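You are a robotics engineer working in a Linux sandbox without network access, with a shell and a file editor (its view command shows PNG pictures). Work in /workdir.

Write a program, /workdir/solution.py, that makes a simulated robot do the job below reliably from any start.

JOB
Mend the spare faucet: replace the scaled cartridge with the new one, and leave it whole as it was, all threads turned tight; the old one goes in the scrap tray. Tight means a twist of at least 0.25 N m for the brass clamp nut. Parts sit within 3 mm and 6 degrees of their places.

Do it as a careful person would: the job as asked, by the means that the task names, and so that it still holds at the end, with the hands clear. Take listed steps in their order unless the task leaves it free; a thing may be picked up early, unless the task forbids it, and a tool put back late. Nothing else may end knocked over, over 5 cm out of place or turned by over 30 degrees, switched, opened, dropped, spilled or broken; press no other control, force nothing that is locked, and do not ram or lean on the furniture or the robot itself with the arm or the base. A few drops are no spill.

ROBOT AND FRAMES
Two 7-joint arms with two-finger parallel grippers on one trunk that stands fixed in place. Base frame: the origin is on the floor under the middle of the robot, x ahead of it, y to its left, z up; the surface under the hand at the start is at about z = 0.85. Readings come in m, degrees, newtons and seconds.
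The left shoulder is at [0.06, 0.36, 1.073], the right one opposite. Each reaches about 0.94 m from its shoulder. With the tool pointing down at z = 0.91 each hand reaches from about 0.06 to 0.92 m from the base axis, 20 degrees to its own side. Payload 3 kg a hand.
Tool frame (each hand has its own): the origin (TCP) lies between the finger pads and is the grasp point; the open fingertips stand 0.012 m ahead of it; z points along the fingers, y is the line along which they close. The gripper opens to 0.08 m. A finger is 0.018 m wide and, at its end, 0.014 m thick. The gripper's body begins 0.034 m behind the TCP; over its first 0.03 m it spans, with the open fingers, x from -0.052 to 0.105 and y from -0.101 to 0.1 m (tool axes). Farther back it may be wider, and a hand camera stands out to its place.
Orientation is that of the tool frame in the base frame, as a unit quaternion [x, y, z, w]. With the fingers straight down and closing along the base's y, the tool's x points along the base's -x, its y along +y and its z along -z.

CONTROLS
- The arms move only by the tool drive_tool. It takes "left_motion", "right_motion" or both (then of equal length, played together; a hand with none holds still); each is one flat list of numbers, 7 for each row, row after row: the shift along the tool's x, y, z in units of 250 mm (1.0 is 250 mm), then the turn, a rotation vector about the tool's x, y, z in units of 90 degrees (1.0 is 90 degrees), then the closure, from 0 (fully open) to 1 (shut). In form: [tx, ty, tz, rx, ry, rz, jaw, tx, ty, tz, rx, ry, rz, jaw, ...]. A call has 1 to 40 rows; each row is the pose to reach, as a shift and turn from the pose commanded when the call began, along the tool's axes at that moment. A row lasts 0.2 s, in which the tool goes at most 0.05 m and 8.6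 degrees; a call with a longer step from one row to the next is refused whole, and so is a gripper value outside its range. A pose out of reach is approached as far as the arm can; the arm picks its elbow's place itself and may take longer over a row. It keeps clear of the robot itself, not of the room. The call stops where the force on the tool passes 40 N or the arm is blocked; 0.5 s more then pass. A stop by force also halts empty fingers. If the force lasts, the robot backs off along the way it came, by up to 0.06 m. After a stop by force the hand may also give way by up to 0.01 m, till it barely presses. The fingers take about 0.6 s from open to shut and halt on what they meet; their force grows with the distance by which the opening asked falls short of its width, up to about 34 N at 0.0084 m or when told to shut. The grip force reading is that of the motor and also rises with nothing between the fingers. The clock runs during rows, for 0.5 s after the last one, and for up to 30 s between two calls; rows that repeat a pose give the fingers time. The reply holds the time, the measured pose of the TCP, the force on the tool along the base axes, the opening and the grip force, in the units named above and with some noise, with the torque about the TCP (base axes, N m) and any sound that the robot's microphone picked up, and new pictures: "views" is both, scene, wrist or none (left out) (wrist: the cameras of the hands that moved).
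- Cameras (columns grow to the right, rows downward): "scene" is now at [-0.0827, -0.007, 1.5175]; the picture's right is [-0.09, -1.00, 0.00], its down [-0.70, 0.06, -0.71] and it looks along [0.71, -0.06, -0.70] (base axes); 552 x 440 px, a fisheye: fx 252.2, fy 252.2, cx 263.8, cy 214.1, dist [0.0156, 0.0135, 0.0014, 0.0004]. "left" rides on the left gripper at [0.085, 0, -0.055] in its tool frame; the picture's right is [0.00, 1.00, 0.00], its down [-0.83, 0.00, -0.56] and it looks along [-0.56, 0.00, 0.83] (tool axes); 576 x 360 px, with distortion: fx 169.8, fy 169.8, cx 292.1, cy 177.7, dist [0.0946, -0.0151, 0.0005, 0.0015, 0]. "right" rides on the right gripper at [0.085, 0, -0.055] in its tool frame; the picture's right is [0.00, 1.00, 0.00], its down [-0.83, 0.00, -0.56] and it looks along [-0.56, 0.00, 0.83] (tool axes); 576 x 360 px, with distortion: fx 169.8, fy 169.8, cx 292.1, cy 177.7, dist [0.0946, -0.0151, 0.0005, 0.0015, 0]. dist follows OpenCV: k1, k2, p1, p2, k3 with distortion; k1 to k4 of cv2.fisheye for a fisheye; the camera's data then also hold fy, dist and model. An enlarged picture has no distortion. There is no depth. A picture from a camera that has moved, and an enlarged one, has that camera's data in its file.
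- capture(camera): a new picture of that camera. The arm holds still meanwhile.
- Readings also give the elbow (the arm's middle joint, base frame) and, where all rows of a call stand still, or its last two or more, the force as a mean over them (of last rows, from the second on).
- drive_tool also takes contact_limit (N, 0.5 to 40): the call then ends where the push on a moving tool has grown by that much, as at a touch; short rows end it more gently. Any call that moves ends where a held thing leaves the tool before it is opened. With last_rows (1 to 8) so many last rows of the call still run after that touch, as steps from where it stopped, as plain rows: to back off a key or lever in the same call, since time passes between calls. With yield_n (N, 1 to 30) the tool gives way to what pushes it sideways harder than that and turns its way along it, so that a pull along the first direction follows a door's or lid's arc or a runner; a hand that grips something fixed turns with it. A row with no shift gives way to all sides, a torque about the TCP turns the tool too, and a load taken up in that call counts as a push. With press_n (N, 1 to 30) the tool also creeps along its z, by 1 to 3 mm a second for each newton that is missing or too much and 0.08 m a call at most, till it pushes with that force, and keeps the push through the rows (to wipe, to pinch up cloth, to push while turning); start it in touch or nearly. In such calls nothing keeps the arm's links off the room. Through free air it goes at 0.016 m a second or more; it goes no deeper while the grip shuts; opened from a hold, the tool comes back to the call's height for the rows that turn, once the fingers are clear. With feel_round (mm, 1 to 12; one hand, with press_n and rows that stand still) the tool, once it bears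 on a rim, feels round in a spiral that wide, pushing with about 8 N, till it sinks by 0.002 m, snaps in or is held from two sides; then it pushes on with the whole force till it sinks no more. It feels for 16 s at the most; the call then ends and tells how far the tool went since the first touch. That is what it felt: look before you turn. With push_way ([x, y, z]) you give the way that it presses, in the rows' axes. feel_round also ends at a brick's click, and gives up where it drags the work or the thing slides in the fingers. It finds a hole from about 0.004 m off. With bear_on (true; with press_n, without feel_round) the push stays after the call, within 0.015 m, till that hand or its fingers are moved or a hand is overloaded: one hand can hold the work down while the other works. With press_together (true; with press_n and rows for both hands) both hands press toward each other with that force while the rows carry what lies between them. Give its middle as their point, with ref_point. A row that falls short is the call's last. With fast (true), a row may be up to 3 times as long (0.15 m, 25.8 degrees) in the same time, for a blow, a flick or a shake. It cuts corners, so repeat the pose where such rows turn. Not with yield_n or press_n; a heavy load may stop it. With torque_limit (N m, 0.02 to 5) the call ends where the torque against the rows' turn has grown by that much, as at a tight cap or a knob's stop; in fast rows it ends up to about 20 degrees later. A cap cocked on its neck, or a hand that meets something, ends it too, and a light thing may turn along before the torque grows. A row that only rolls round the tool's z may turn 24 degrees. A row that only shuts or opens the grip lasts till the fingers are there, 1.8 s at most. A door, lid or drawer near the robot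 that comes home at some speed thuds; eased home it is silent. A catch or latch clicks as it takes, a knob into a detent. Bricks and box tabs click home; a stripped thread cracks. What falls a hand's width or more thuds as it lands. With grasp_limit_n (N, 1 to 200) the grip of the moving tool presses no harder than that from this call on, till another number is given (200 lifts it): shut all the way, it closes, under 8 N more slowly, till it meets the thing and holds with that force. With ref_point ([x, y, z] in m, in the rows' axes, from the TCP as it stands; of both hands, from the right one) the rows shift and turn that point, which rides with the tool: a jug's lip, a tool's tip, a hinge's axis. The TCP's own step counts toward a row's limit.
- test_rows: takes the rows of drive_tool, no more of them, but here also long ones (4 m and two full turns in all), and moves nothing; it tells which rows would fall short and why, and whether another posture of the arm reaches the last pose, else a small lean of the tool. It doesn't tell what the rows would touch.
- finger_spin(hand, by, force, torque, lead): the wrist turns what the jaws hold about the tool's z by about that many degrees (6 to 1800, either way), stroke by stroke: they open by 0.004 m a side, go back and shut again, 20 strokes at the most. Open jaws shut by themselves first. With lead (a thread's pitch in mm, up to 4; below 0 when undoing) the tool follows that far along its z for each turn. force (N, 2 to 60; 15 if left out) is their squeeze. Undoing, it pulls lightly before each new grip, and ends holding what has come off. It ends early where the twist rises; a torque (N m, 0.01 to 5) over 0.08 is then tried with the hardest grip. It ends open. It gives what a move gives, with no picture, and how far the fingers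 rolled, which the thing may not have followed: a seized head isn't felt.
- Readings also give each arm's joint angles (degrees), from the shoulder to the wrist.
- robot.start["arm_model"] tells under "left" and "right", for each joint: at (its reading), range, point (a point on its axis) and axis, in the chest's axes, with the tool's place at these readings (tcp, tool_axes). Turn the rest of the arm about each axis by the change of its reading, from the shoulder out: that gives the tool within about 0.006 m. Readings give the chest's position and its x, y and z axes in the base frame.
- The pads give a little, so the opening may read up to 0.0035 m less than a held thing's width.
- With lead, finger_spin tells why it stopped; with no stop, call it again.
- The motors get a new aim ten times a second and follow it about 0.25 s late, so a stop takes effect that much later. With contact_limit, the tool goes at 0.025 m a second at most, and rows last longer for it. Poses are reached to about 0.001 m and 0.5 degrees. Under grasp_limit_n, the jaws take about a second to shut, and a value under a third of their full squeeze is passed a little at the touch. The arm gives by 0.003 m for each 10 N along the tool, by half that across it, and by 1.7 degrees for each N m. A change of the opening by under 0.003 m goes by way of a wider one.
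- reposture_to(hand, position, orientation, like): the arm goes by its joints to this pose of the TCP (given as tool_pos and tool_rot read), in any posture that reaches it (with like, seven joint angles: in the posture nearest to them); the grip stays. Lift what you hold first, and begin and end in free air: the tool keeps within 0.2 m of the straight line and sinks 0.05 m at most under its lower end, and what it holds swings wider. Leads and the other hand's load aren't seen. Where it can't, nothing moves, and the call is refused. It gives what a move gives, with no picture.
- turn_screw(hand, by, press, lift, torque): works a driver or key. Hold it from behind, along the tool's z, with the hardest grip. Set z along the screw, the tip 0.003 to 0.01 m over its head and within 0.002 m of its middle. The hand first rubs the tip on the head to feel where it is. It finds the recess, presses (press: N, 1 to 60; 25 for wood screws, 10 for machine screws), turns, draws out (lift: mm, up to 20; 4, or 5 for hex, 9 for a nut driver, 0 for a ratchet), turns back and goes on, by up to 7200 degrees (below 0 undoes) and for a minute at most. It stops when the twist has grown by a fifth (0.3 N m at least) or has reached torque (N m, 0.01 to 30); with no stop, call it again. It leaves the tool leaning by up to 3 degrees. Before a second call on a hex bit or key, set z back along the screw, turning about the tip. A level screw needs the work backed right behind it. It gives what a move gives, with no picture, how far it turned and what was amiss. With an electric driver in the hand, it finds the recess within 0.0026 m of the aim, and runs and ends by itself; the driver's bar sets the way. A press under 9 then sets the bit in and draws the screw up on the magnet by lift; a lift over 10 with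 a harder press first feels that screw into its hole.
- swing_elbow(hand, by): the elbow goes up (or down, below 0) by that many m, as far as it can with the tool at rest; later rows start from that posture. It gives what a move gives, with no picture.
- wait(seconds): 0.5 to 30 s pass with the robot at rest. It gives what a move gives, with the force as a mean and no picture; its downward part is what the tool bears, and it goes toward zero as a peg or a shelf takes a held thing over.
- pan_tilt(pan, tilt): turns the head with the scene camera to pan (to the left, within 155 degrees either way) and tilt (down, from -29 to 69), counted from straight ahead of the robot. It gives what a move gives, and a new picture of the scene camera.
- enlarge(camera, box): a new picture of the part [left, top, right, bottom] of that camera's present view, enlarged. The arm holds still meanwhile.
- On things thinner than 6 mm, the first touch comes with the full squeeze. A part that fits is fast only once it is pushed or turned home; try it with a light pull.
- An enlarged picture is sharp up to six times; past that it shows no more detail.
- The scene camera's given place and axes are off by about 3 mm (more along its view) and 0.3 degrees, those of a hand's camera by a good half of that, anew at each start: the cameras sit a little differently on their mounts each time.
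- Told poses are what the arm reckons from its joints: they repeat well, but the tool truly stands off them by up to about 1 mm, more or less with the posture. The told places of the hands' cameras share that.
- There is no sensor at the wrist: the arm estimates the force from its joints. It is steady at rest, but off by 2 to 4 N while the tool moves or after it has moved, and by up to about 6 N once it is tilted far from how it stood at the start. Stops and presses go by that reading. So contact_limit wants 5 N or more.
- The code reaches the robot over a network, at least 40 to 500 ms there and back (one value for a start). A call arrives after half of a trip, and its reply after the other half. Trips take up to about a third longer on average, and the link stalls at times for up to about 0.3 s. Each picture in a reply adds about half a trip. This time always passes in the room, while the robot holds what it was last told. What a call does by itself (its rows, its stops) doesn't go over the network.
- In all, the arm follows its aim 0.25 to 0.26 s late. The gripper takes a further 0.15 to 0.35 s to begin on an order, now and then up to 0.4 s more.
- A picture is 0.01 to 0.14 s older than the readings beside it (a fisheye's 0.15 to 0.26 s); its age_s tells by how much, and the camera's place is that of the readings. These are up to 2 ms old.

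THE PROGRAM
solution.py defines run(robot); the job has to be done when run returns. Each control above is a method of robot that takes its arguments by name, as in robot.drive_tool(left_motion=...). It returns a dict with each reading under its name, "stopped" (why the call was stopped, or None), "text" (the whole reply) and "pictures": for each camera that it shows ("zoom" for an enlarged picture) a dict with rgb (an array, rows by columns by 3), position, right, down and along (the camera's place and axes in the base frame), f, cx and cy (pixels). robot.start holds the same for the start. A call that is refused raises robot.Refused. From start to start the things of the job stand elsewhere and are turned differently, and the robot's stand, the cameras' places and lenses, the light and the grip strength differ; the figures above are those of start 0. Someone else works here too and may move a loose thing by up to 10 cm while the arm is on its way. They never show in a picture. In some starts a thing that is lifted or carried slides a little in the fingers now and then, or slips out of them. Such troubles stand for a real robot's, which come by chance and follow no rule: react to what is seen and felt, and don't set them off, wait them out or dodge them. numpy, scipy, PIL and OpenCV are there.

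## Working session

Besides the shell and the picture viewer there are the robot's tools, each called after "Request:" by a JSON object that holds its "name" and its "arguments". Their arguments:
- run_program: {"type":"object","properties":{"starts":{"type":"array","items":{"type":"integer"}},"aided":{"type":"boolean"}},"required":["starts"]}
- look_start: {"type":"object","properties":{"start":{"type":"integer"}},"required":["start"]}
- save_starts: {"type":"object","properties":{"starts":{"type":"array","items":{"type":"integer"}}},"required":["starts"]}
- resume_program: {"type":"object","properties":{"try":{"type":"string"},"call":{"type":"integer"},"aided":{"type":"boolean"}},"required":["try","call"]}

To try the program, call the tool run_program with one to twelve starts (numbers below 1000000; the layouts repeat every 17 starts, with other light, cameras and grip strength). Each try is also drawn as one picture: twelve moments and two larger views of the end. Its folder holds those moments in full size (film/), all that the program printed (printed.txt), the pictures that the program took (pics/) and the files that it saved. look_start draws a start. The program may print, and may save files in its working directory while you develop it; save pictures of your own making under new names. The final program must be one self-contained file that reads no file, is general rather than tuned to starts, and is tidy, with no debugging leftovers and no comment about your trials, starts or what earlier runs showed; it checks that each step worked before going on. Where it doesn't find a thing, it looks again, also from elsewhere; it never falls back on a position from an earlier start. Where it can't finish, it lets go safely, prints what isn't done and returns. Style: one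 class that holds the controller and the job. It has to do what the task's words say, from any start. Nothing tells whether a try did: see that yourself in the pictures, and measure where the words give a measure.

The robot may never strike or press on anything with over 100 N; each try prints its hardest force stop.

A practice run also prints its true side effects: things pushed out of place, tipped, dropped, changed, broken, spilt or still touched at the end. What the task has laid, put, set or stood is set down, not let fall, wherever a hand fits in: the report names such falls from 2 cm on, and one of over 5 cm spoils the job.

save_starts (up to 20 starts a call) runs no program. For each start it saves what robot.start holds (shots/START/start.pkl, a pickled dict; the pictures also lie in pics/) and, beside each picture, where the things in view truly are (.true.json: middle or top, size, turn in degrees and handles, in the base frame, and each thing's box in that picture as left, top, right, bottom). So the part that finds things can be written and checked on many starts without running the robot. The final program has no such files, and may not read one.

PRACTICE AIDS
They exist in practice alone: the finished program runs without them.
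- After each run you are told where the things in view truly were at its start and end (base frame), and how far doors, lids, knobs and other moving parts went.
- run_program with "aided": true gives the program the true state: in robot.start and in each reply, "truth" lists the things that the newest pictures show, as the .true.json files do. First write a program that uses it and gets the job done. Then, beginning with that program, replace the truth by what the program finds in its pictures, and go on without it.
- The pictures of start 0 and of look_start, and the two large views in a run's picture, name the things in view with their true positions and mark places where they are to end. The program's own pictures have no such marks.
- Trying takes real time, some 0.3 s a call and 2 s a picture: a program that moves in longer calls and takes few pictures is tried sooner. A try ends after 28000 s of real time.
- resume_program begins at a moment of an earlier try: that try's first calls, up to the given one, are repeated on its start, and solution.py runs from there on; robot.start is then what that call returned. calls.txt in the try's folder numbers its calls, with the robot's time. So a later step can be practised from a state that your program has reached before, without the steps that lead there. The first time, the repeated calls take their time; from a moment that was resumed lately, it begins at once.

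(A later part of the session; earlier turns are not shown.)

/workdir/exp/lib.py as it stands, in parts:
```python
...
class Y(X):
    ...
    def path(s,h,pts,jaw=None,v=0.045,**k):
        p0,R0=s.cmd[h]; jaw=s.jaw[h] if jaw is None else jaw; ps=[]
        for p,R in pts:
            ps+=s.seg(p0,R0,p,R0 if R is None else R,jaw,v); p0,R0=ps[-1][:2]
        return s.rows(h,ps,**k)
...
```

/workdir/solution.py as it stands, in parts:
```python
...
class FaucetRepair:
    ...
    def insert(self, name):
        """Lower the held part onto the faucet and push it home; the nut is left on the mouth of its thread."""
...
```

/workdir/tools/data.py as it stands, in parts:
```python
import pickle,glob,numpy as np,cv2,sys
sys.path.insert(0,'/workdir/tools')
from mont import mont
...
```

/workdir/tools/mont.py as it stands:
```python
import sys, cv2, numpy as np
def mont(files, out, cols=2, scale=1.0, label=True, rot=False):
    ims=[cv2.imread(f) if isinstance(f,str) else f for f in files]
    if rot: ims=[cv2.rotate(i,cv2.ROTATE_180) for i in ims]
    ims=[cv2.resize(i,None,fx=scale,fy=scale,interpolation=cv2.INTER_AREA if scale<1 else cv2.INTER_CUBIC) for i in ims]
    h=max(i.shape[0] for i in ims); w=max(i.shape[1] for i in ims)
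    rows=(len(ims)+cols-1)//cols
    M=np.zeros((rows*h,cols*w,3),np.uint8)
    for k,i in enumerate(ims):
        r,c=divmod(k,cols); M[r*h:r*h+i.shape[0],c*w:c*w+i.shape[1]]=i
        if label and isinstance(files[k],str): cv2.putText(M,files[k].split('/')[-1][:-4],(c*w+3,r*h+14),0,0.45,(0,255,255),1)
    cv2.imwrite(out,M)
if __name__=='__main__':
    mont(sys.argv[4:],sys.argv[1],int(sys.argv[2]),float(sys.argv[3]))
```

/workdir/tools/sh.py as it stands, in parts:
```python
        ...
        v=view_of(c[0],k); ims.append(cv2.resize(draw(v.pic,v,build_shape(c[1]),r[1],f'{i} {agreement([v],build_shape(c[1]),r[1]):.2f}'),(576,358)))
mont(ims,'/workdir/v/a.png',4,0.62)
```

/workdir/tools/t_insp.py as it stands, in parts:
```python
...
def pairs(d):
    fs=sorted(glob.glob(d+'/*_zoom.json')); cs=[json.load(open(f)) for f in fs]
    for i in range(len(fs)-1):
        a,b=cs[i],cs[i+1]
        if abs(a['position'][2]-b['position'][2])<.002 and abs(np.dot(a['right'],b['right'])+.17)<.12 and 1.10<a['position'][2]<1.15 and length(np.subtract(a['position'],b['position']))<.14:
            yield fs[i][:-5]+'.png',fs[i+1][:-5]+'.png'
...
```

Request:
{"name": "run_program", "arguments": {"starts": [6001,6002,6003,6004,6005,6006,6007,6008,6009,6010,6011,6012]}}

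```text
start 6001: the program ran to its end; ended at 591 s after 303 calls; force stops 0; side effects: none; picture: runs/046_start6001/film.png
truly, at the start (base frame, m): faucet body middle [0.704, 0.053, 0.907], turned -93.0 degrees; cartridge middle [0.46, 0.06, 0.862], turned -74.0 degrees; chrome cover middle [0.706, 0.09, 0.975], turned -93.0 degrees; faucet lever middle [0.704, 0.059, 1.009], turned -93.0 degrees; spare scrap top [0.77, -0.24, 0.854], turned -90.0 degrees; spares pad middle [0.536, 0.127, 0.853], turned -75.0 degrees; side plate middle [0.575, -0.28, 0.86], turned -90.0 degrees
truly, at the end (base frame, m): faucet body middle [0.703, 0.055, 0.907], turned -93.0 degrees; cartridge middle [0.706, 0.091, 0.977], turned 108.0 degrees; chrome cover middle [0.705, 0.091, 0.975], turned -108.0 degrees; faucet lever middle [0.704, 0.06, 1.009], turned -94.0 degrees; scaled cartridge middle [0.769, -0.239, 0.884], turned -134.0 degrees; spare scrap top [0.77, -0.24, 0.854], turned -90.0 degrees; side plate middle [0.575, -0.28, 0.86], turned -90.0 degrees
The clamp nut took a twist of 0.91 N m.
The faucet is mended.

start 6002: the program ran to its end; ended at 596 s after 275 calls; force stops 0; side effects: none; picture: runs/046_start6002/film.png
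truly, at the start (base frame, m): faucet body middle [0.749, 0.098, 0.907], turned -72.0 degrees; cartridge middle [0.524, -0.013, 0.88], turned 89.0 degrees; chrome cover middle [0.737, 0.133, 0.975], turned -72.0 degrees; faucet lever middle [0.747, 0.103, 1.009], turned -72.0 degrees; spare scrap top [0.77, -0.24, 0.854], turned -90.0 degrees; side plate middle [0.575, -0.28, 0.86], turned -90.0 degrees; spares pad middle [0.54, 0.13, 0.853], turned -90.0 degrees; scrap tray middle [0.77, -0.24, 0.865], turned -90.0 degrees
truly, at the end (base frame, m): faucet body middle [0.748, 0.097, 0.907], turned -71.0 degrees; cartridge middle [0.736, 0.132, 0.977], turned 99.0 degrees; chrome cover middle [0.737, 0.132, 0.975], turned -86.0 degrees; faucet lever middle [0.747, 0.103, 1.009], turned -70.0 degrees; scaled cartridge middle [0.77, -0.239, 0.884], turned -115.0 degrees; spare scrap top [0.77, -0.24, 0.854], turned -90.0 degrees; side plate middle [0.575, -0.28, 0.86], turned -90.0 degrees
The clamp nut took a twist of 0.69 N m.
The faucet is mended.

start 6003: the program ran to its end; ended at 487 s after 271 calls; force stops 0; side effects: none; picture: runs/046_start6003/film.png
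truly, at the start (base frame, m): faucet body middle [0.616, 0.058, 0.907], turned -105.0 degrees; cartridge middle [0.472, -0.066, 0.88], turned -41.0 degrees; chrome cover middle [0.626, 0.093, 0.975], turned -105.0 degrees; faucet lever middle [0.618, 0.063, 1.009], turned -105.0 degrees; spare scrap top [0.67, -0.24, 0.854], turned -90.0 degrees; spares pad middle [0.44, 0.13, 0.853], turned -90.0 degrees; scrap tray middle [0.67, -0.24, 0.865], turned -90.0 degrees; side plate middle [0.475, -0.28, 0.86], turned -90.0 degrees
truly, at the end (base frame, m): faucet body middle [0.615, 0.058, 0.907], turned -107.0 degrees; cartridge middle [0.626, 0.093, 0.977], turned -110.0 degrees; chrome cover middle [0.626, 0.093, 0.975], turned -120.0 degrees; faucet lever middle [0.617, 0.063, 1.009], turned -107.0 degrees; scaled cartridge middle [0.67, -0.243, 0.884], turned -124.0 degrees; spare scrap top [0.67, -0.24, 0.854], turned -90.0 degrees; side plate middle [0.475, -0.28, 0.86], turned -90.0 degrees; dish rack middle [0.59, -0.68, 0.913], turned -90.0 degrees
The clamp nut took a twist of 0.77 N m.
The faucet is mended.

start 6004: the program ran to its end; ended at 483 s after 252 calls; force stops 0; side effects: none; picture: runs/046_start6004/film.png
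truly, at the start (base frame, m): faucet body middle [0.654, 0.175, 0.907], turned -96.0 degrees; cartridge middle [0.524, 0.14, 0.88], turned -133.0 degrees; chrome cover middle [0.658, 0.211, 0.975], turned -96.0 degrees; faucet lever middle [0.655, 0.18, 1.009], turned -96.0 degrees; spare scrap top [0.67, -0.14, 0.854], turned -90.0 degrees; spares pad middle [0.44, 0.23, 0.853], turned -90.0 degrees; scrap tray middle [0.67, -0.14, 0.865], turned -90.0 degrees; side plate middle [0.475, -0.18, 0.86], turned -90.0 degrees; faucet leaflet middle [0.857, 0.044, 0.983], turned -88.0 degrees
truly, at the end (base frame, m): faucet body middle [0.654, 0.175, 0.907], turned -96.0 degrees; cartridge middle [0.658, 0.212, 0.977], turned -169.0 degrees; chrome cover middle [0.658, 0.212, 0.975], turned -71.0 degrees; faucet lever middle [0.654, 0.181, 1.009], turned -97.0 degrees; scaled cartridge middle [0.658, -0.126, 0.884], turned -149.0 degrees; spare scrap top [0.67, -0.14, 0.854], turned -90.0 degrees; dish rack middle [0.59, -0.58, 0.913], turned -90.0 degrees; spares pad middle [0.44, 0.23, 0.853], turned -90.0 degrees; side plate middle [0.475, -0.18, 0.86], turned -90.0 degrees
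The clamp nut took a twist of 0.91 N m.
The faucet is mended.

start 6005: the program ran to its end; ended at 513 s after 271 calls; force stops 0; side effects: none; picture: runs/046_start6005/film.png
truly, at the start (base frame, m): faucet body middle [0.667, 0.113, 0.907], turned -91.0 degrees; cartridge middle [0.56, 0.058, 0.88], turned 89.0 degrees; chrome cover middle [0.668, 0.15, 0.975], turned -91.0 degrees; faucet lever middle [0.667, 0.118, 1.009], turned -91.0 degrees; spare scrap top [0.72, -0.14, 0.854], turned -90.0 degrees; side plate middle [0.525, -0.18, 0.86], turned -90.0 degrees; spares pad middle [0.49, 0.23, 0.853], turned -90.0 degrees; scrap tray middle [0.72, -0.14, 0.865], turned -90.0 degrees
truly, at the end (base frame, m): faucet body middle [0.667, 0.113, 0.907], turned -91.0 degrees; cartridge middle [0.668, 0.149, 0.977], turned 20.0 degrees; chrome cover middle [0.668, 0.15, 0.975], turned -121.0 degrees; faucet lever middle [0.668, 0.118, 1.009], turned -90.0 degrees; scaled cartridge middle [0.717, -0.14, 0.884], turned -17.0 degrees; spare scrap top [0.72, -0.14, 0.854], turned -90.0 degrees; dish rack middle [0.64, -0.58, 0.913], turned -90.0 degrees; spares pad middle [0.49, 0.23, 0.853], turned -90.0 degrees; side plate middle [0.525, -0.18, 0.86], turned -90.0 degrees
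The clamp nut took a twist of 0.59 N m.
The faucet is mended.

start 6006: the program ran to its end; ended at 602 s after 308 calls; force stops 0; side effects: none; picture: runs/046_start6006/film.png
truly, at the start (base frame, m): faucet body middle [0.734, 0.068, 0.907], turned -77.0 degrees; cartridge middle [0.587, -0.084, 0.88], turned 96.0 degrees; chrome cover middle [0.726, 0.103, 0.975], turned -77.0 degrees; faucet lever middle [0.732, 0.073, 1.009], turned -77.0 degrees; spare scrap top [0.77, -0.24, 0.854], turned -90.0 degrees; spares pad middle [0.54, 0.13, 0.853], turned -90.0 degrees; side plate middle [0.575, -0.28, 0.86], turned -90.0 degrees; scrap tray middle [0.77, -0.24, 0.865], turned -90.0 degrees
truly, at the end (base frame, m): faucet body middle [0.732, 0.067, 0.907], turned -78.0 degrees; cartridge middle [0.725, 0.103, 0.977], turned 111.0 degrees; chrome cover middle [0.725, 0.103, 0.975], turned -83.0 degrees; faucet lever middle [0.731, 0.073, 1.009], turned -77.0 degrees; scaled cartridge middle [0.767, -0.241, 0.884], turned -138.0 degrees; spare scrap top [0.77, -0.24, 0.854], turned -90.0 degrees; side plate middle [0.575, -0.28, 0.86], turned -90.0 degrees
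the clamp nut is not seen between the fingers; taking the step up again
the clamp nut slipped out of the fingers
The clamp nut took a twist of 0.79 N m.
The faucet is mended.

start 6007: the program ran to its end; ended at 491 s after 277 calls; force stops 0; side effects: none; picture: runs/046_start6007/film.png
truly, at the start (base frame, m): faucet body middle [0.691, 0.143, 0.907], turned -78.0 degrees; cartridge middle [0.552, 0.045, 0.88], turned -61.0 degrees; chrome cover middle [0.684, 0.179, 0.975], turned -78.0 degrees; faucet lever middle [0.69, 0.149, 1.009], turned -78.0 degrees; spare scrap top [0.72, -0.19, 0.854], turned -90.0 degrees; spares pad middle [0.49, 0.18, 0.853], turned -90.0 degrees; side plate middle [0.525, -0.23, 0.86], turned -90.0 degrees; scrap tray middle [0.72, -0.19, 0.865], turned -90.0 degrees
truly, at the end (base frame, m): faucet body middle [0.69, 0.144, 0.907], turned -77.0 degrees; cartridge middle [0.682, 0.179, 0.977], turned -51.0 degrees; chrome cover middle [0.682, 0.179, 0.975], turned -86.0 degrees; faucet lever middle [0.689, 0.149, 1.009], turned -77.0 degrees; scaled cartridge middle [0.718, -0.191, 0.884], turned -98.0 degrees; spare scrap top [0.72, -0.19, 0.854], turned -90.0 degrees; dish rack middle [0.64, -0.63, 0.913], turned -90.0 degrees; side plate middle [0.525, -0.23, 0.86], turned -90.0 degrees
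The clamp nut took a twist of 0.85 N m.
The faucet is mended.

start 6008: the program ran to its end; ended at 634 s after 338 calls; force stops 0; side effects: none; picture: runs/046_start6008/film.png
truly, at the start (base frame, m): faucet body middle [0.623, 0.135, 0.907], turned -107.0 degrees; cartridge middle [0.385, 0.148, 0.886], turned -13.0 degrees; chrome cover middle [0.634, 0.17, 0.975], turned -107.0 degrees; faucet lever middle [0.625, 0.14, 1.009], turned -107.0 degrees; spare scrap top [0.67, -0.14, 0.854], turned -90.0 degrees; side plate middle [0.475, -0.18, 0.86], turned -90.0 degrees; scrap tray middle [0.67, -0.14, 0.865], turned -90.0 degrees; spares pad middle [0.436, 0.151, 0.853], turned -84.0 degrees; faucet leaflet middle [0.868, 0.037, 0.983], turned -83.0 degrees
truly, at the end (base frame, m): faucet body middle [0.622, 0.135, 0.907], turned -107.0 degrees; cartridge middle [0.633, 0.17, 0.977], turned -50.0 degrees; chrome cover middle [0.633, 0.17, 0.975], turned -153.0 degrees; faucet lever middle [0.624, 0.141, 1.009], turned -107.0 degrees; scaled cartridge middle [0.656, -0.142, 0.884], turned -1.0 degrees; spare scrap top [0.67, -0.14, 0.854], turned -90.0 degrees; dish rack middle [0.59, -0.58, 0.913], turned -90.0 degrees; side plate middle [0.475, -0.18, 0.86], turned -90.0 degrees
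The clamp nut took a twist of 0.79 N m.
the chrome cover slipped out of the fingers; taking the step up again
the chrome cover slipped out of the fingers; taking the step up again
The faucet is mended.

start 6009: the program ran to its end; ended at 518 s after 279 calls; force stops 0; side effects: none; picture: runs/046_start6009/film.png
truly, at the start (base frame, m): faucet body middle [0.582, 0.009, 0.907], turned -64.0 degrees; cartridge middle [0.332, -0.032, 0.88], turned -152.0 degrees; chrome cover middle [0.566, 0.042, 0.975], turned -64.0 degrees; faucet lever middle [0.58, 0.014, 1.009], turned -64.0 degrees; spare scrap top [0.62, -0.24, 0.854], turned -90.0 degrees; side plate middle [0.425, -0.28, 0.86], turned -90.0 degrees; scrap tray middle [0.62, -0.24, 0.865], turned -90.0 degrees; spares pad middle [0.39, 0.13, 0.853], turned -90.0 degrees; faucet leaflet middle [0.833, -0.053, 0.983], turned -88.0 degrees
truly, at the end (base frame, m): faucet body middle [0.582, 0.009, 0.907], turned -63.0 degrees; chrome cover middle [0.566, 0.042, 0.975], turned -58.0 degrees; faucet lever middle [0.58, 0.014, 1.009], turned -63.0 degrees; scaled cartridge middle [0.617, -0.242, 0.884], turned 23.0 degrees; spare scrap top [0.62, -0.24, 0.854], turned -90.0 degrees; side plate middle [0.425, -0.28, 0.86], turned -90.0 degrees; dish rack middle [0.54, -0.68, 0.913], turned -90.0 degrees; scrap tray middle [0.62, -0.24, 0.865], turned -90.0 degrees
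The clamp nut took a twist of 0.86 N m.
The faucet is mended.

start 6010: the program ran to its end; ended at 697 s after 316 calls; force stops 0; side effects: none; picture: runs/046_start6010/film.png
truly, at the start (base frame, m): faucet body middle [0.594, 0.049, 0.907], turned -115.0 degrees; cartridge middle [0.318, 0.189, 0.886], turned 43.0 degrees; chrome cover middle [0.61, 0.082, 0.975], turned -115.0 degrees; faucet lever middle [0.596, 0.054, 1.009], turned -115.0 degrees; spare scrap top [0.62, -0.19, 0.854], turned -90.0 degrees; side plate middle [0.425, -0.23, 0.86], turned -90.0 degrees; scrap tray middle [0.62, -0.19, 0.865], turned -90.0 degrees; faucet leaflet middle [0.834, -0.087, 0.983], turned -86.0 degrees
truly, at the end (base frame, m): faucet body middle [0.593, 0.049, 0.907], turned -116.0 degrees; chrome cover middle [0.609, 0.082, 0.975], turned 160.0 degrees; faucet lever middle [0.595, 0.054, 1.009], turned -116.0 degrees; scaled cartridge middle [0.602, -0.192, 0.884], turned 11.0 degrees; spare scrap top [0.62, -0.19, 0.854], turned -90.0 degrees; dish rack middle [0.54, -0.63, 0.913], turned -90.0 degrees; side plate middle [0.425, -0.23, 0.86], turned -90.0 degrees
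the lever slipped out of the fingers; taking the step up again
The clamp nut took a twist of 0.61 N m.
the fingers did not close on the lever; taking the step up again
The faucet is mended.

start 6011: the program ran to its end; ended at 501 s after 276 calls; force stops 0; side effects: none; picture: runs/046_start6011/film.png
truly, at the start (base frame, m): faucet body middle [0.738, -0.005, 0.907], turned -63.0 degrees; cartridge middle [0.623, 0.22, 0.88], turned 57.0 degrees; chrome cover middle [0.721, 0.027, 0.975], turned -63.0 degrees; faucet lever middle [0.735, -0.001, 1.009], turned -63.0 degrees; spare scrap top [0.77, -0.24, 0.854], turned -90.0 degrees; spares pad middle [0.54, 0.13, 0.853], turned -90.0 degrees; side plate middle [0.575, -0.28, 0.86], turned -90.0 degrees
truly, at the end (base frame, m): faucet body middle [0.737, -0.005, 0.907], turned -64.0 degrees; cartridge middle [0.721, 0.027, 0.977], turned 61.0 degrees; chrome cover middle [0.721, 0.028, 0.975], turned -88.0 degrees; faucet lever middle [0.735, -0.001, 1.009], turned -64.0 degrees; scaled cartridge middle [0.77, -0.241, 0.884], turned -100.0 degrees; spare scrap top [0.77, -0.24, 0.854], turned -90.0 degrees; side plate middle [0.575, -0.28, 0.86], turned -90.0 degrees
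The clamp nut took a twist of 0.93 N m.
The faucet is mended.

start 6012: the program ran to its end; ended at 510 s after 280 calls; force stops 0; side effects: none; picture: runs/046_start6012/film.png
truly, at the start (base frame, m): faucet body middle [0.771, 0.221, 0.907], turned -84.0 degrees; cartridge middle [0.528, 0.361, 0.88], turned -80.0 degrees; chrome cover middle [0.767, 0.257, 0.975], turned -84.0 degrees; faucet lever middle [0.77, 0.226, 1.009], turned -84.0 degrees; spare scrap top [0.82, -0.09, 0.854], turned -90.0 degrees; side plate middle [0.625, -0.13, 0.86], turned -90.0 degrees; spares pad middle [0.59, 0.28, 0.853], turned -90.0 degrees; scrap tray middle [0.82, -0.09, 0.865], turned -90.0 degrees
truly, at the end (base frame, m): faucet body middle [0.77, 0.221, 0.907], turned -86.0 degrees; cartridge middle [0.767, 0.257, 0.977], turned -124.0 degrees; chrome cover middle [0.767, 0.257, 0.975], turned -84.0 degrees; faucet lever middle [0.769, 0.226, 1.009], turned -86.0 degrees; scaled cartridge middle [0.79, -0.088, 0.884], turned -160.0 degrees; spare scrap top [0.82, -0.09, 0.854], turned -90.0 degrees; spares pad middle [0.59, 0.28, 0.853], turned -90.0 degrees; dish rack middle [0.74, -0.53, 0.913], turned -90.0 degrees
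The clamp nut took a twist of 0.61 N m.
The faucet is mended.
```

```bash
cd /workdir && cp solution.py good_046.py.txt && rm -rf keep; cat > tools/blue.py <<'E'
"""Montage: for each run, the last close-up of the blue cartridge in its seat and the last close-up of all."""
import sys; sys.path.insert(0,'/workdir/tools')
from t_insp import *
from mont import mont
ims=[]
for run in sys.argv[1:]:
    ps=list(pairs(f'/workdir/runs/{run}/pics'))
    def blue(f):
        i=cv2.imread(f)[110:250,230:350].astype(int); return (i[...,0]-i[...,2]>35).mean()
    for f in (max((p[1] for p in ps),key=blue),ps[-1][1]):
        i=cv2.imread(f); cv2.putText(i,run[9:]+' '+f.split('/')[-1][:3],(5,30),0,1,(0,255,255),2); ims.append(i)
mont(ims,'/workdir/v/a.png',4,.5)
E
python3 tools/blue.py 046_start6009 046_start6010
```

```text
(no output)
```

View /workdir/v/a.png

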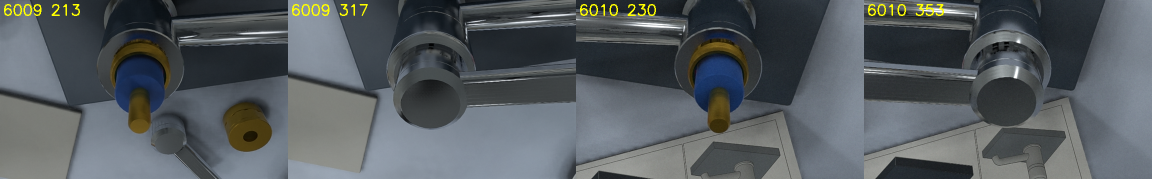

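Request:
{"name": "run_program", "arguments": {"starts": [6013,6014,6015,6016,6017,6018,6019,6020,6021,6022,6023,6024]}}

```text
start 6013: the program ran to its end; ended at 531 s after 252 calls; force stops 0; side effects: none; picture: runs/047_start6013/film.png
truly, at the start (base frame, m): faucet body middle [0.567, 0.167, 0.907], turned -91.0 degrees; cartridge middle [0.426, 0.197, 0.886], turned -169.0 degrees; chrome cover middle [0.568, 0.203, 0.975], turned -91.0 degrees; faucet lever middle [0.568, 0.172, 1.009], turned -91.0 degrees; spare scrap top [0.62, -0.09, 0.854], turned -90.0 degrees; spares pad middle [0.387, 0.169, 0.853], turned -77.0 degrees; scrap tray middle [0.62, -0.09, 0.865], turned -90.0 degrees; side plate middle [0.425, -0.13, 0.86], turned -90.0 degrees
truly, at the end (base frame, m): faucet body middle [0.567, 0.167, 0.907], turned -92.0 degrees; cartridge middle [0.569, 0.204, 0.977], turned 170.0 degrees; chrome cover middle [0.569, 0.204, 0.975], turned -165.0 degrees; faucet lever middle [0.567, 0.173, 1.009], turned -92.0 degrees; scaled cartridge middle [0.62, -0.092, 0.884], turned -140.0 degrees; spare scrap top [0.62, -0.09, 0.854], turned -90.0 degrees; dish rack middle [0.54, -0.53, 0.913], turned -90.0 degrees
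The clamp nut took a twist of 0.67 N m.
The faucet is mended.

start 6014: the program ran to its end; ended at 561 s after 268 calls; force stops 0; side effects: none; picture: runs/047_start6014/film.png
truly, at the start (base frame, m): faucet body middle [0.672, 0.083, 0.907], turned -93.0 degrees; cartridge middle [0.419, 0.01, 0.88], turned -131.0 degrees; chrome cover middle [0.674, 0.119, 0.975], turned -93.0 degrees; faucet lever middle [0.673, 0.088, 1.009], turned -93.0 degrees; spare scrap top [0.67, -0.24, 0.854], turned -90.0 degrees; side plate middle [0.475, -0.28, 0.86], turned -90.0 degrees; scrap tray middle [0.67, -0.24, 0.865], turned -90.0 degrees; spares pad middle [0.44, 0.13, 0.853], turned -90.0 degrees
truly, at the end (base frame, m): faucet body middle [0.672, 0.083, 0.907], turned -94.0 degrees; cartridge middle [0.674, 0.12, 0.977], turned -150.0 degrees; chrome cover middle [0.674, 0.12, 0.975], turned -70.0 degrees; faucet lever middle [0.672, 0.088, 1.009], turned -94.0 degrees; scaled cartridge middle [0.669, -0.237, 0.884], turned -130.0 degrees; spare scrap top [0.67, -0.24, 0.854], turned -90.0 degrees; side plate middle [0.475, -0.28, 0.86], turned -90.0 degrees; dish rack middle [0.59, -0.68, 0.913], turned -90.0 degrees
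The clamp nut took a twist of 0.64 N m.
The faucet is mended.

start 6015: the program ran to its end; ended at 941 s after 367 calls; force stops 0; side effects: none; picture: runs/047_start6015/film.png
truly, at the start (base frame, m): faucet body middle [0.638, 0.103, 0.907], turned -82.0 degrees; cartridge middle [0.465, 0.066, 0.88], turned 143.0 degrees; chrome cover middle [0.633, 0.139, 0.975], turned -82.0 degrees; faucet lever middle [0.637, 0.108, 1.009], turned -82.0 degrees; spare scrap top [0.67, -0.19, 0.854], turned -90.0 degrees; side plate middle [0.475, -0.23, 0.86], turned -90.0 degrees; scrap tray middle [0.67, -0.19, 0.865], turned -90.0 degrees; faucet leaflet middle [0.854, -0.083, 0.983], turned -87.0 degrees
truly, at the end (base frame, m): faucet body middle [0.637, 0.103, 0.907], turned -83.0 degrees; cartridge middle [0.632, 0.139, 0.977], turned 138.0 degrees; chrome cover middle [0.633, 0.139, 0.975], turned -97.0 degrees; faucet lever middle [0.637, 0.108, 1.009], turned -82.0 degrees; scaled cartridge middle [0.671, -0.191, 0.884], turned -33.0 degrees; spare scrap top [0.67, -0.19, 0.854], turned -90.0 degrees; dish rack middle [0.59, -0.63, 0.913], turned -90.0 degrees; side plate middle [0.475, -0.23, 0.86], turned -90.0 degrees
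the lever slipped out of the fingers; taking the step up again
the lever slipped out of the fingers; taking the step up again
the lever has turned in the fingers; taking the step up again
The clamp nut took a twist of 0.65 N m.
the lever slipped out of the fingers; taking the step up again
The faucet is mended.

start 6016: the program ran to its end; ended at 544 s after 270 calls; force stops 0; side effects: none; picture: runs/047_start6016/film.png
truly, at the start (base frame, m): faucet body middle [0.628, 0.126, 0.907], turned -71.0 degrees; cartridge middle [0.432, 0.034, 0.88], turned 57.0 degrees; chrome cover middle [0.616, 0.161, 0.975], turned -71.0 degrees; faucet lever middle [0.626, 0.131, 1.009], turned -71.0 degrees; spare scrap top [0.67, -0.19, 0.854], turned -90.0 degrees; spares pad middle [0.44, 0.18, 0.853], turned -90.0 degrees; side plate middle [0.475, -0.23, 0.86], turned -90.0 degrees; scrap tray middle [0.67, -0.19, 0.865], turned -90.0 degrees
truly, at the end (base frame, m): faucet body middle [0.628, 0.126, 0.907], turned -71.0 degrees; cartridge middle [0.616, 0.16, 0.977], turned 74.0 degrees; chrome cover middle [0.616, 0.16, 0.975], turned -88.0 degrees; faucet lever middle [0.627, 0.131, 1.009], turned -71.0 degrees; scaled cartridge middle [0.669, -0.192, 0.884], turned -107.0 degrees; spare scrap top [0.67, -0.19, 0.854], turned -90.0 degrees; dish rack middle [0.59, -0.63, 0.913], turned -90.0 degrees; side plate middle [0.475, -0.23, 0.86], turned -90.0 degrees
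The clamp nut took a twist of 0.62 N m.
The faucet is mended.

start 6017: the program ran to its end; ended at 553 s after 288 calls; force stops 0; side effects: none; picture: runs/047_start6017/film.png
truly, at the start (base frame, m): faucet body middle [0.6, 0.055, 0.907], turned -98.0 degrees; cartridge middle [0.406, 0.17, 0.886], turned -97.0 degrees; chrome cover middle [0.605, 0.092, 0.975], turned -98.0 degrees; faucet lever middle [0.601, 0.061, 1.009], turned -98.0 degrees; spare scrap top [0.67, -0.24, 0.854], turned -90.0 degrees; scrap tray middle [0.67, -0.24, 0.865], turned -90.0 degrees; faucet leaflet middle [0.882, -0.098, 0.983], turned -98.0 degrees; side plate middle [0.475, -0.28, 0.86], turned -90.0 degrees; spares pad middle [0.43, 0.146, 0.853], turned -92.0 degrees
truly, at the end (base frame, m): faucet body middle [0.6, 0.055, 0.907], turned -98.0 degrees; cartridge middle [0.605, 0.091, 0.977], turned -129.0 degrees; chrome cover middle [0.605, 0.091, 0.975], turned -118.0 degrees; faucet lever middle [0.601, 0.06, 1.009], turned -97.0 degrees; scaled cartridge middle [0.667, -0.242, 0.884], turned -3.0 degrees; spare scrap top [0.67, -0.24, 0.854], turned -90.0 degrees; side plate middle [0.475, -0.28, 0.86], turned -90.0 degrees; dish rack middle [0.59, -0.68, 0.913], turned -90.0 degrees
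the clamp nut is no longer where it was; taking the step up again
The clamp nut took a twist of 0.65 N m.
The faucet is mended.

start 6018: the program ran to its end; ended at 631 s after 304 calls; force stops 0; side effects: none; picture: runs/047_start6018/film.png
truly, at the start (base frame, m): faucet body middle [0.704, 0.053, 0.907], turned -93.0 degrees; cartridge middle [0.46, 0.059, 0.862], turned -74.0 degrees; chrome cover middle [0.706, 0.09, 0.975], turned -93.0 degrees; faucet lever middle [0.704, 0.059, 1.009], turned -93.0 degrees; spare scrap top [0.77, -0.24, 0.854], turned -90.0 degrees; side plate middle [0.575, -0.28, 0.86], turned -90.0 degrees; scrap tray middle [0.77, -0.24, 0.865], turned -90.0 degrees; spares pad middle [0.536, 0.127, 0.853], turned -75.0 degrees
truly, at the end (base frame, m): faucet body middle [0.704, 0.055, 0.907], turned -93.0 degrees; cartridge middle [0.705, 0.091, 0.977], turned 78.0 degrees; chrome cover middle [0.705, 0.091, 0.975], turned 25.0 degrees; faucet lever middle [0.702, 0.06, 1.009], turned -96.0 degrees; scaled cartridge middle [0.772, -0.237, 0.884], turned -127.0 degrees; spare scrap top [0.77, -0.24, 0.854], turned -90.0 degrees; side plate middle [0.575, -0.28, 0.86], turned -90.0 degrees
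the left hand fell short of its aim; taking the step up again
The clamp nut took a twist of 0.85 N m.
The faucet is mended.

start 6019: the program ran to its end; ended at 585 s after 277 calls; force stops 0; side effects: none; picture: runs/047_start6019/film.png
truly, at the start (base frame, m): faucet body middle [0.749, 0.098, 0.907], turned -72.0 degrees; cartridge middle [0.524, -0.013, 0.88], turned 89.0 degrees; chrome cover middle [0.737, 0.133, 0.975], turned -72.0 degrees; faucet lever middle [0.747, 0.103, 1.009], turned -72.0 degrees; spare scrap top [0.77, -0.24, 0.854], turned -90.0 degrees; spares pad middle [0.54, 0.13, 0.853], turned -90.0 degrees; side plate middle [0.575, -0.28, 0.86], turned -90.0 degrees
truly, at the end (base frame, m): faucet body middle [0.748, 0.099, 0.907], turned -73.0 degrees; cartridge middle [0.737, 0.134, 0.977], turned 114.0 degrees; chrome cover middle [0.737, 0.134, 0.975], turned -87.0 degrees; faucet lever middle [0.746, 0.104, 1.009], turned -73.0 degrees; scaled cartridge middle [0.769, -0.241, 0.884], turned -102.0 degrees; spare scrap top [0.77, -0.24, 0.854], turned -90.0 degrees; side plate middle [0.575, -0.28, 0.86], turned -90.0 degrees
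The clamp nut took a twist of 0.81 N m.
The faucet is mended.

start 6020: the program ran to its end; ended at 491 s after 274 calls; force stops 0; side effects: none; picture: runs/047_start6020/film.png
truly, at the start (base frame, m): faucet body middle [0.616, 0.058, 0.907], turned -105.0 degrees; cartridge middle [0.472, -0.066, 0.88], turned -41.0 degrees; chrome cover middle [0.626, 0.093, 0.975], turned -105.0 degrees; faucet lever middle [0.618, 0.063, 1.009], turned -105.0 degrees; spare scrap top [0.67, -0.24, 0.854], turned -90.0 degrees; side plate middle [0.475, -0.28, 0.86], turned -90.0 degrees; scrap tray middle [0.67, -0.24, 0.865], turned -90.0 degrees; spares pad middle [0.44, 0.13, 0.853], turned -90.0 degrees; faucet leaflet middle [0.898, -0.106, 0.983], turned -85.0 degrees
truly, at the end (base frame, m): faucet body middle [0.616, 0.058, 0.907], turned -107.0 degrees; cartridge middle [0.626, 0.093, 0.977], turned -105.0 degrees; chrome cover middle [0.626, 0.093, 0.975], turned -121.0 degrees; faucet lever middle [0.618, 0.063, 1.009], turned -106.0 degrees; scaled cartridge middle [0.671, -0.239, 0.884], turned -137.0 degrees; spare scrap top [0.67, -0.24, 0.854], turned -90.0 degrees; side plate middle [0.475, -0.28, 0.86], turned -90.0 degrees; dish rack middle [0.59, -0.68, 0.913], turned -90.0 degrees
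The clamp nut took a twist of 0.79 N m.
The faucet is mended.

start 6021: the program ran to its end; ended at 484 s after 248 calls; force stops 0; side effects: none; picture: runs/047_start6021/film.png
truly, at the start (base frame, m): faucet body middle [0.654, 0.175, 0.907], turned -96.0 degrees; cartridge middle [0.524, 0.14, 0.88], turned -133.0 degrees; chrome cover middle [0.658, 0.212, 0.975], turned -96.0 degrees; faucet lever middle [0.655, 0.18, 1.009], turned -96.0 degrees; spare scrap top [0.67, -0.14, 0.854], turned -90.0 degrees; side plate middle [0.475, -0.18, 0.86], turned -90.0 degrees; scrap tray middle [0.67, -0.14, 0.865], turned -90.0 degrees
truly, at the end (base frame, m): faucet body middle [0.653, 0.175, 0.907], turned -96.0 degrees; cartridge middle [0.657, 0.212, 0.977], turned -147.0 degrees; chrome cover middle [0.657, 0.212, 0.975], turned 142.0 degrees; faucet lever middle [0.654, 0.181, 1.009], turned -96.0 degrees; scaled cartridge middle [0.657, -0.125, 0.884], turned -160.0 degrees; spare scrap top [0.67, -0.14, 0.854], turned -90.0 degrees; dish rack middle [0.59, -0.58, 0.913], turned -90.0 degrees; spares pad middle [0.44, 0.23, 0.853], turned -90.0 degrees; side plate middle [0.475, -0.18, 0.86], turned -90.0 degrees
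The clamp nut took a twist of 0.88 N m.
The faucet is mended.

start 6022: the program ran to its end; ended at 495 s after 274 calls; force stops 0; side effects: none; picture: runs/047_start6022/film.png
truly, at the start (base frame, m): faucet body middle [0.667, 0.113, 0.907], turned -91.0 degrees; cartridge middle [0.56, 0.058, 0.88], turned 89.0 degrees; chrome cover middle [0.668, 0.15, 0.975], turned -91.0 degrees; faucet lever middle [0.667, 0.118, 1.009], turned -91.0 degrees; spare scrap top [0.72, -0.14, 0.854], turned -90.0 degrees; spares pad middle [0.49, 0.23, 0.853], turned -90.0 degrees; side plate middle [0.525, -0.18, 0.86], turned -90.0 degrees; scrap tray middle [0.72, -0.14, 0.865], turned -90.0 degrees
truly, at the end (base frame, m): faucet body middle [0.667, 0.113, 0.907], turned -90.0 degrees; cartridge middle [0.667, 0.149, 0.977], turned 17.0 degrees; chrome cover middle [0.667, 0.15, 0.975], turned -108.0 degrees; faucet lever middle [0.667, 0.118, 1.009], turned -91.0 degrees; scaled cartridge middle [0.717, -0.141, 0.884], turned -124.0 degrees; spare scrap top [0.72, -0.14, 0.854], turned -90.0 degrees; dish rack middle [0.64, -0.58, 0.913], turned -90.0 degrees; spares pad middle [0.49, 0.23, 0.853], turned -90.0 degrees; side plate middle [0.525, -0.18, 0.86], turned -90.0 degrees
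The clamp nut took a twist of 0.68 N m.
The faucet is mended.

start 6023: the program ran to its end; ended at 618 s after 301 calls; force stops 0; side effects: none; picture: runs/047_start6023/film.png
truly, at the start (base frame, m): faucet body middle [0.734, 0.068, 0.907], turned -77.0 degrees; cartridge middle [0.587, -0.084, 0.88], turned 96.0 degrees; chrome cover middle [0.726, 0.103, 0.975], turned -77.0 degrees; faucet lever middle [0.732, 0.073, 1.009], turned -77.0 degrees; spare scrap top [0.77, -0.24, 0.854], turned -90.0 degrees; spares pad middle [0.54, 0.13, 0.853], turned -90.0 degrees; side plate middle [0.575, -0.28, 0.86], turned -90.0 degrees; scrap tray middle [0.77, -0.24, 0.865], turned -90.0 degrees
truly, at the end (base frame, m): faucet body middle [0.734, 0.067, 0.907], turned -77.0 degrees; cartridge middle [0.726, 0.103, 0.977], turned 117.0 degrees; chrome cover middle [0.726, 0.103, 0.975], turned -88.0 degrees; faucet lever middle [0.733, 0.073, 1.009], turned -78.0 degrees; scaled cartridge middle [0.768, -0.242, 0.884], turned -128.0 degrees; spare scrap top [0.77, -0.24, 0.854], turned -90.0 degrees; side plate middle [0.575, -0.28, 0.86], turned -90.0 degrees
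The clamp nut took a twist of 0.78 N m.
the chrome cover slipped out of the fingers; taking the step up again
The faucet is mended.

start 6024: the program ran to its end; ended at 527 s after 283 calls; force stops 0; side effects: none; picture: runs/047_start6024/film.png
truly, at the start (base frame, m): faucet body middle [0.691, 0.143, 0.907], turned -78.0 degrees; cartridge middle [0.552, 0.045, 0.88], turned -61.0 degrees; chrome cover middle [0.684, 0.179, 0.975], turned -78.0 degrees; faucet lever middle [0.69, 0.149, 1.009], turned -78.0 degrees; spare scrap top [0.72, -0.19, 0.854], turned -90.0 degrees; spares pad middle [0.49, 0.18, 0.853], turned -90.0 degrees; side plate middle [0.525, -0.23, 0.86], turned -90.0 degrees; scrap tray middle [0.72, -0.19, 0.865], turned -90.0 degrees
truly, at the end (base frame, m): faucet body middle [0.691, 0.143, 0.907], turned -78.0 degrees; cartridge middle [0.683, 0.178, 0.977], turned -67.0 degrees; chrome cover middle [0.683, 0.179, 0.975], turned -93.0 degrees; faucet lever middle [0.689, 0.148, 1.009], turned -80.0 degrees; scaled cartridge middle [0.718, -0.191, 0.884], turned -116.0 degrees; spare scrap top [0.72, -0.19, 0.854], turned -90.0 degrees; dish rack middle [0.64, -0.63, 0.913], turned -90.0 degrees; side plate middle [0.525, -0.23, 0.86], turned -90.0 degrees
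The clamp nut took a twist of 0.75 N m.
The faucet is mended.
```

```bash
cd /workdir && cmp solution.py runs/047_start6024/solution.py && cmp solution.py runs/046_start6001/solution.py && echo "tested file in place"; grep -cE "truth|open\(|pickle|imwrite" solution.py; grep -c "slipped out" runs/04[67]_*/printed.txt | grep -v ":0"; cat runs/04[67]_*/printed.txt | grep -o "twist of [0-9.]*" | sort | sed -n '1p;$p'
```

```text
tested file in place
0
runs/046_start6006/printed.txt:1
runs/046_start6008/printed.txt:2
runs/046_start6010/printed.txt:1
runs/047_start6015/printed.txt:3
runs/047_start6023/printed.txt:1
twist of 0.59
twist of 0.93
```

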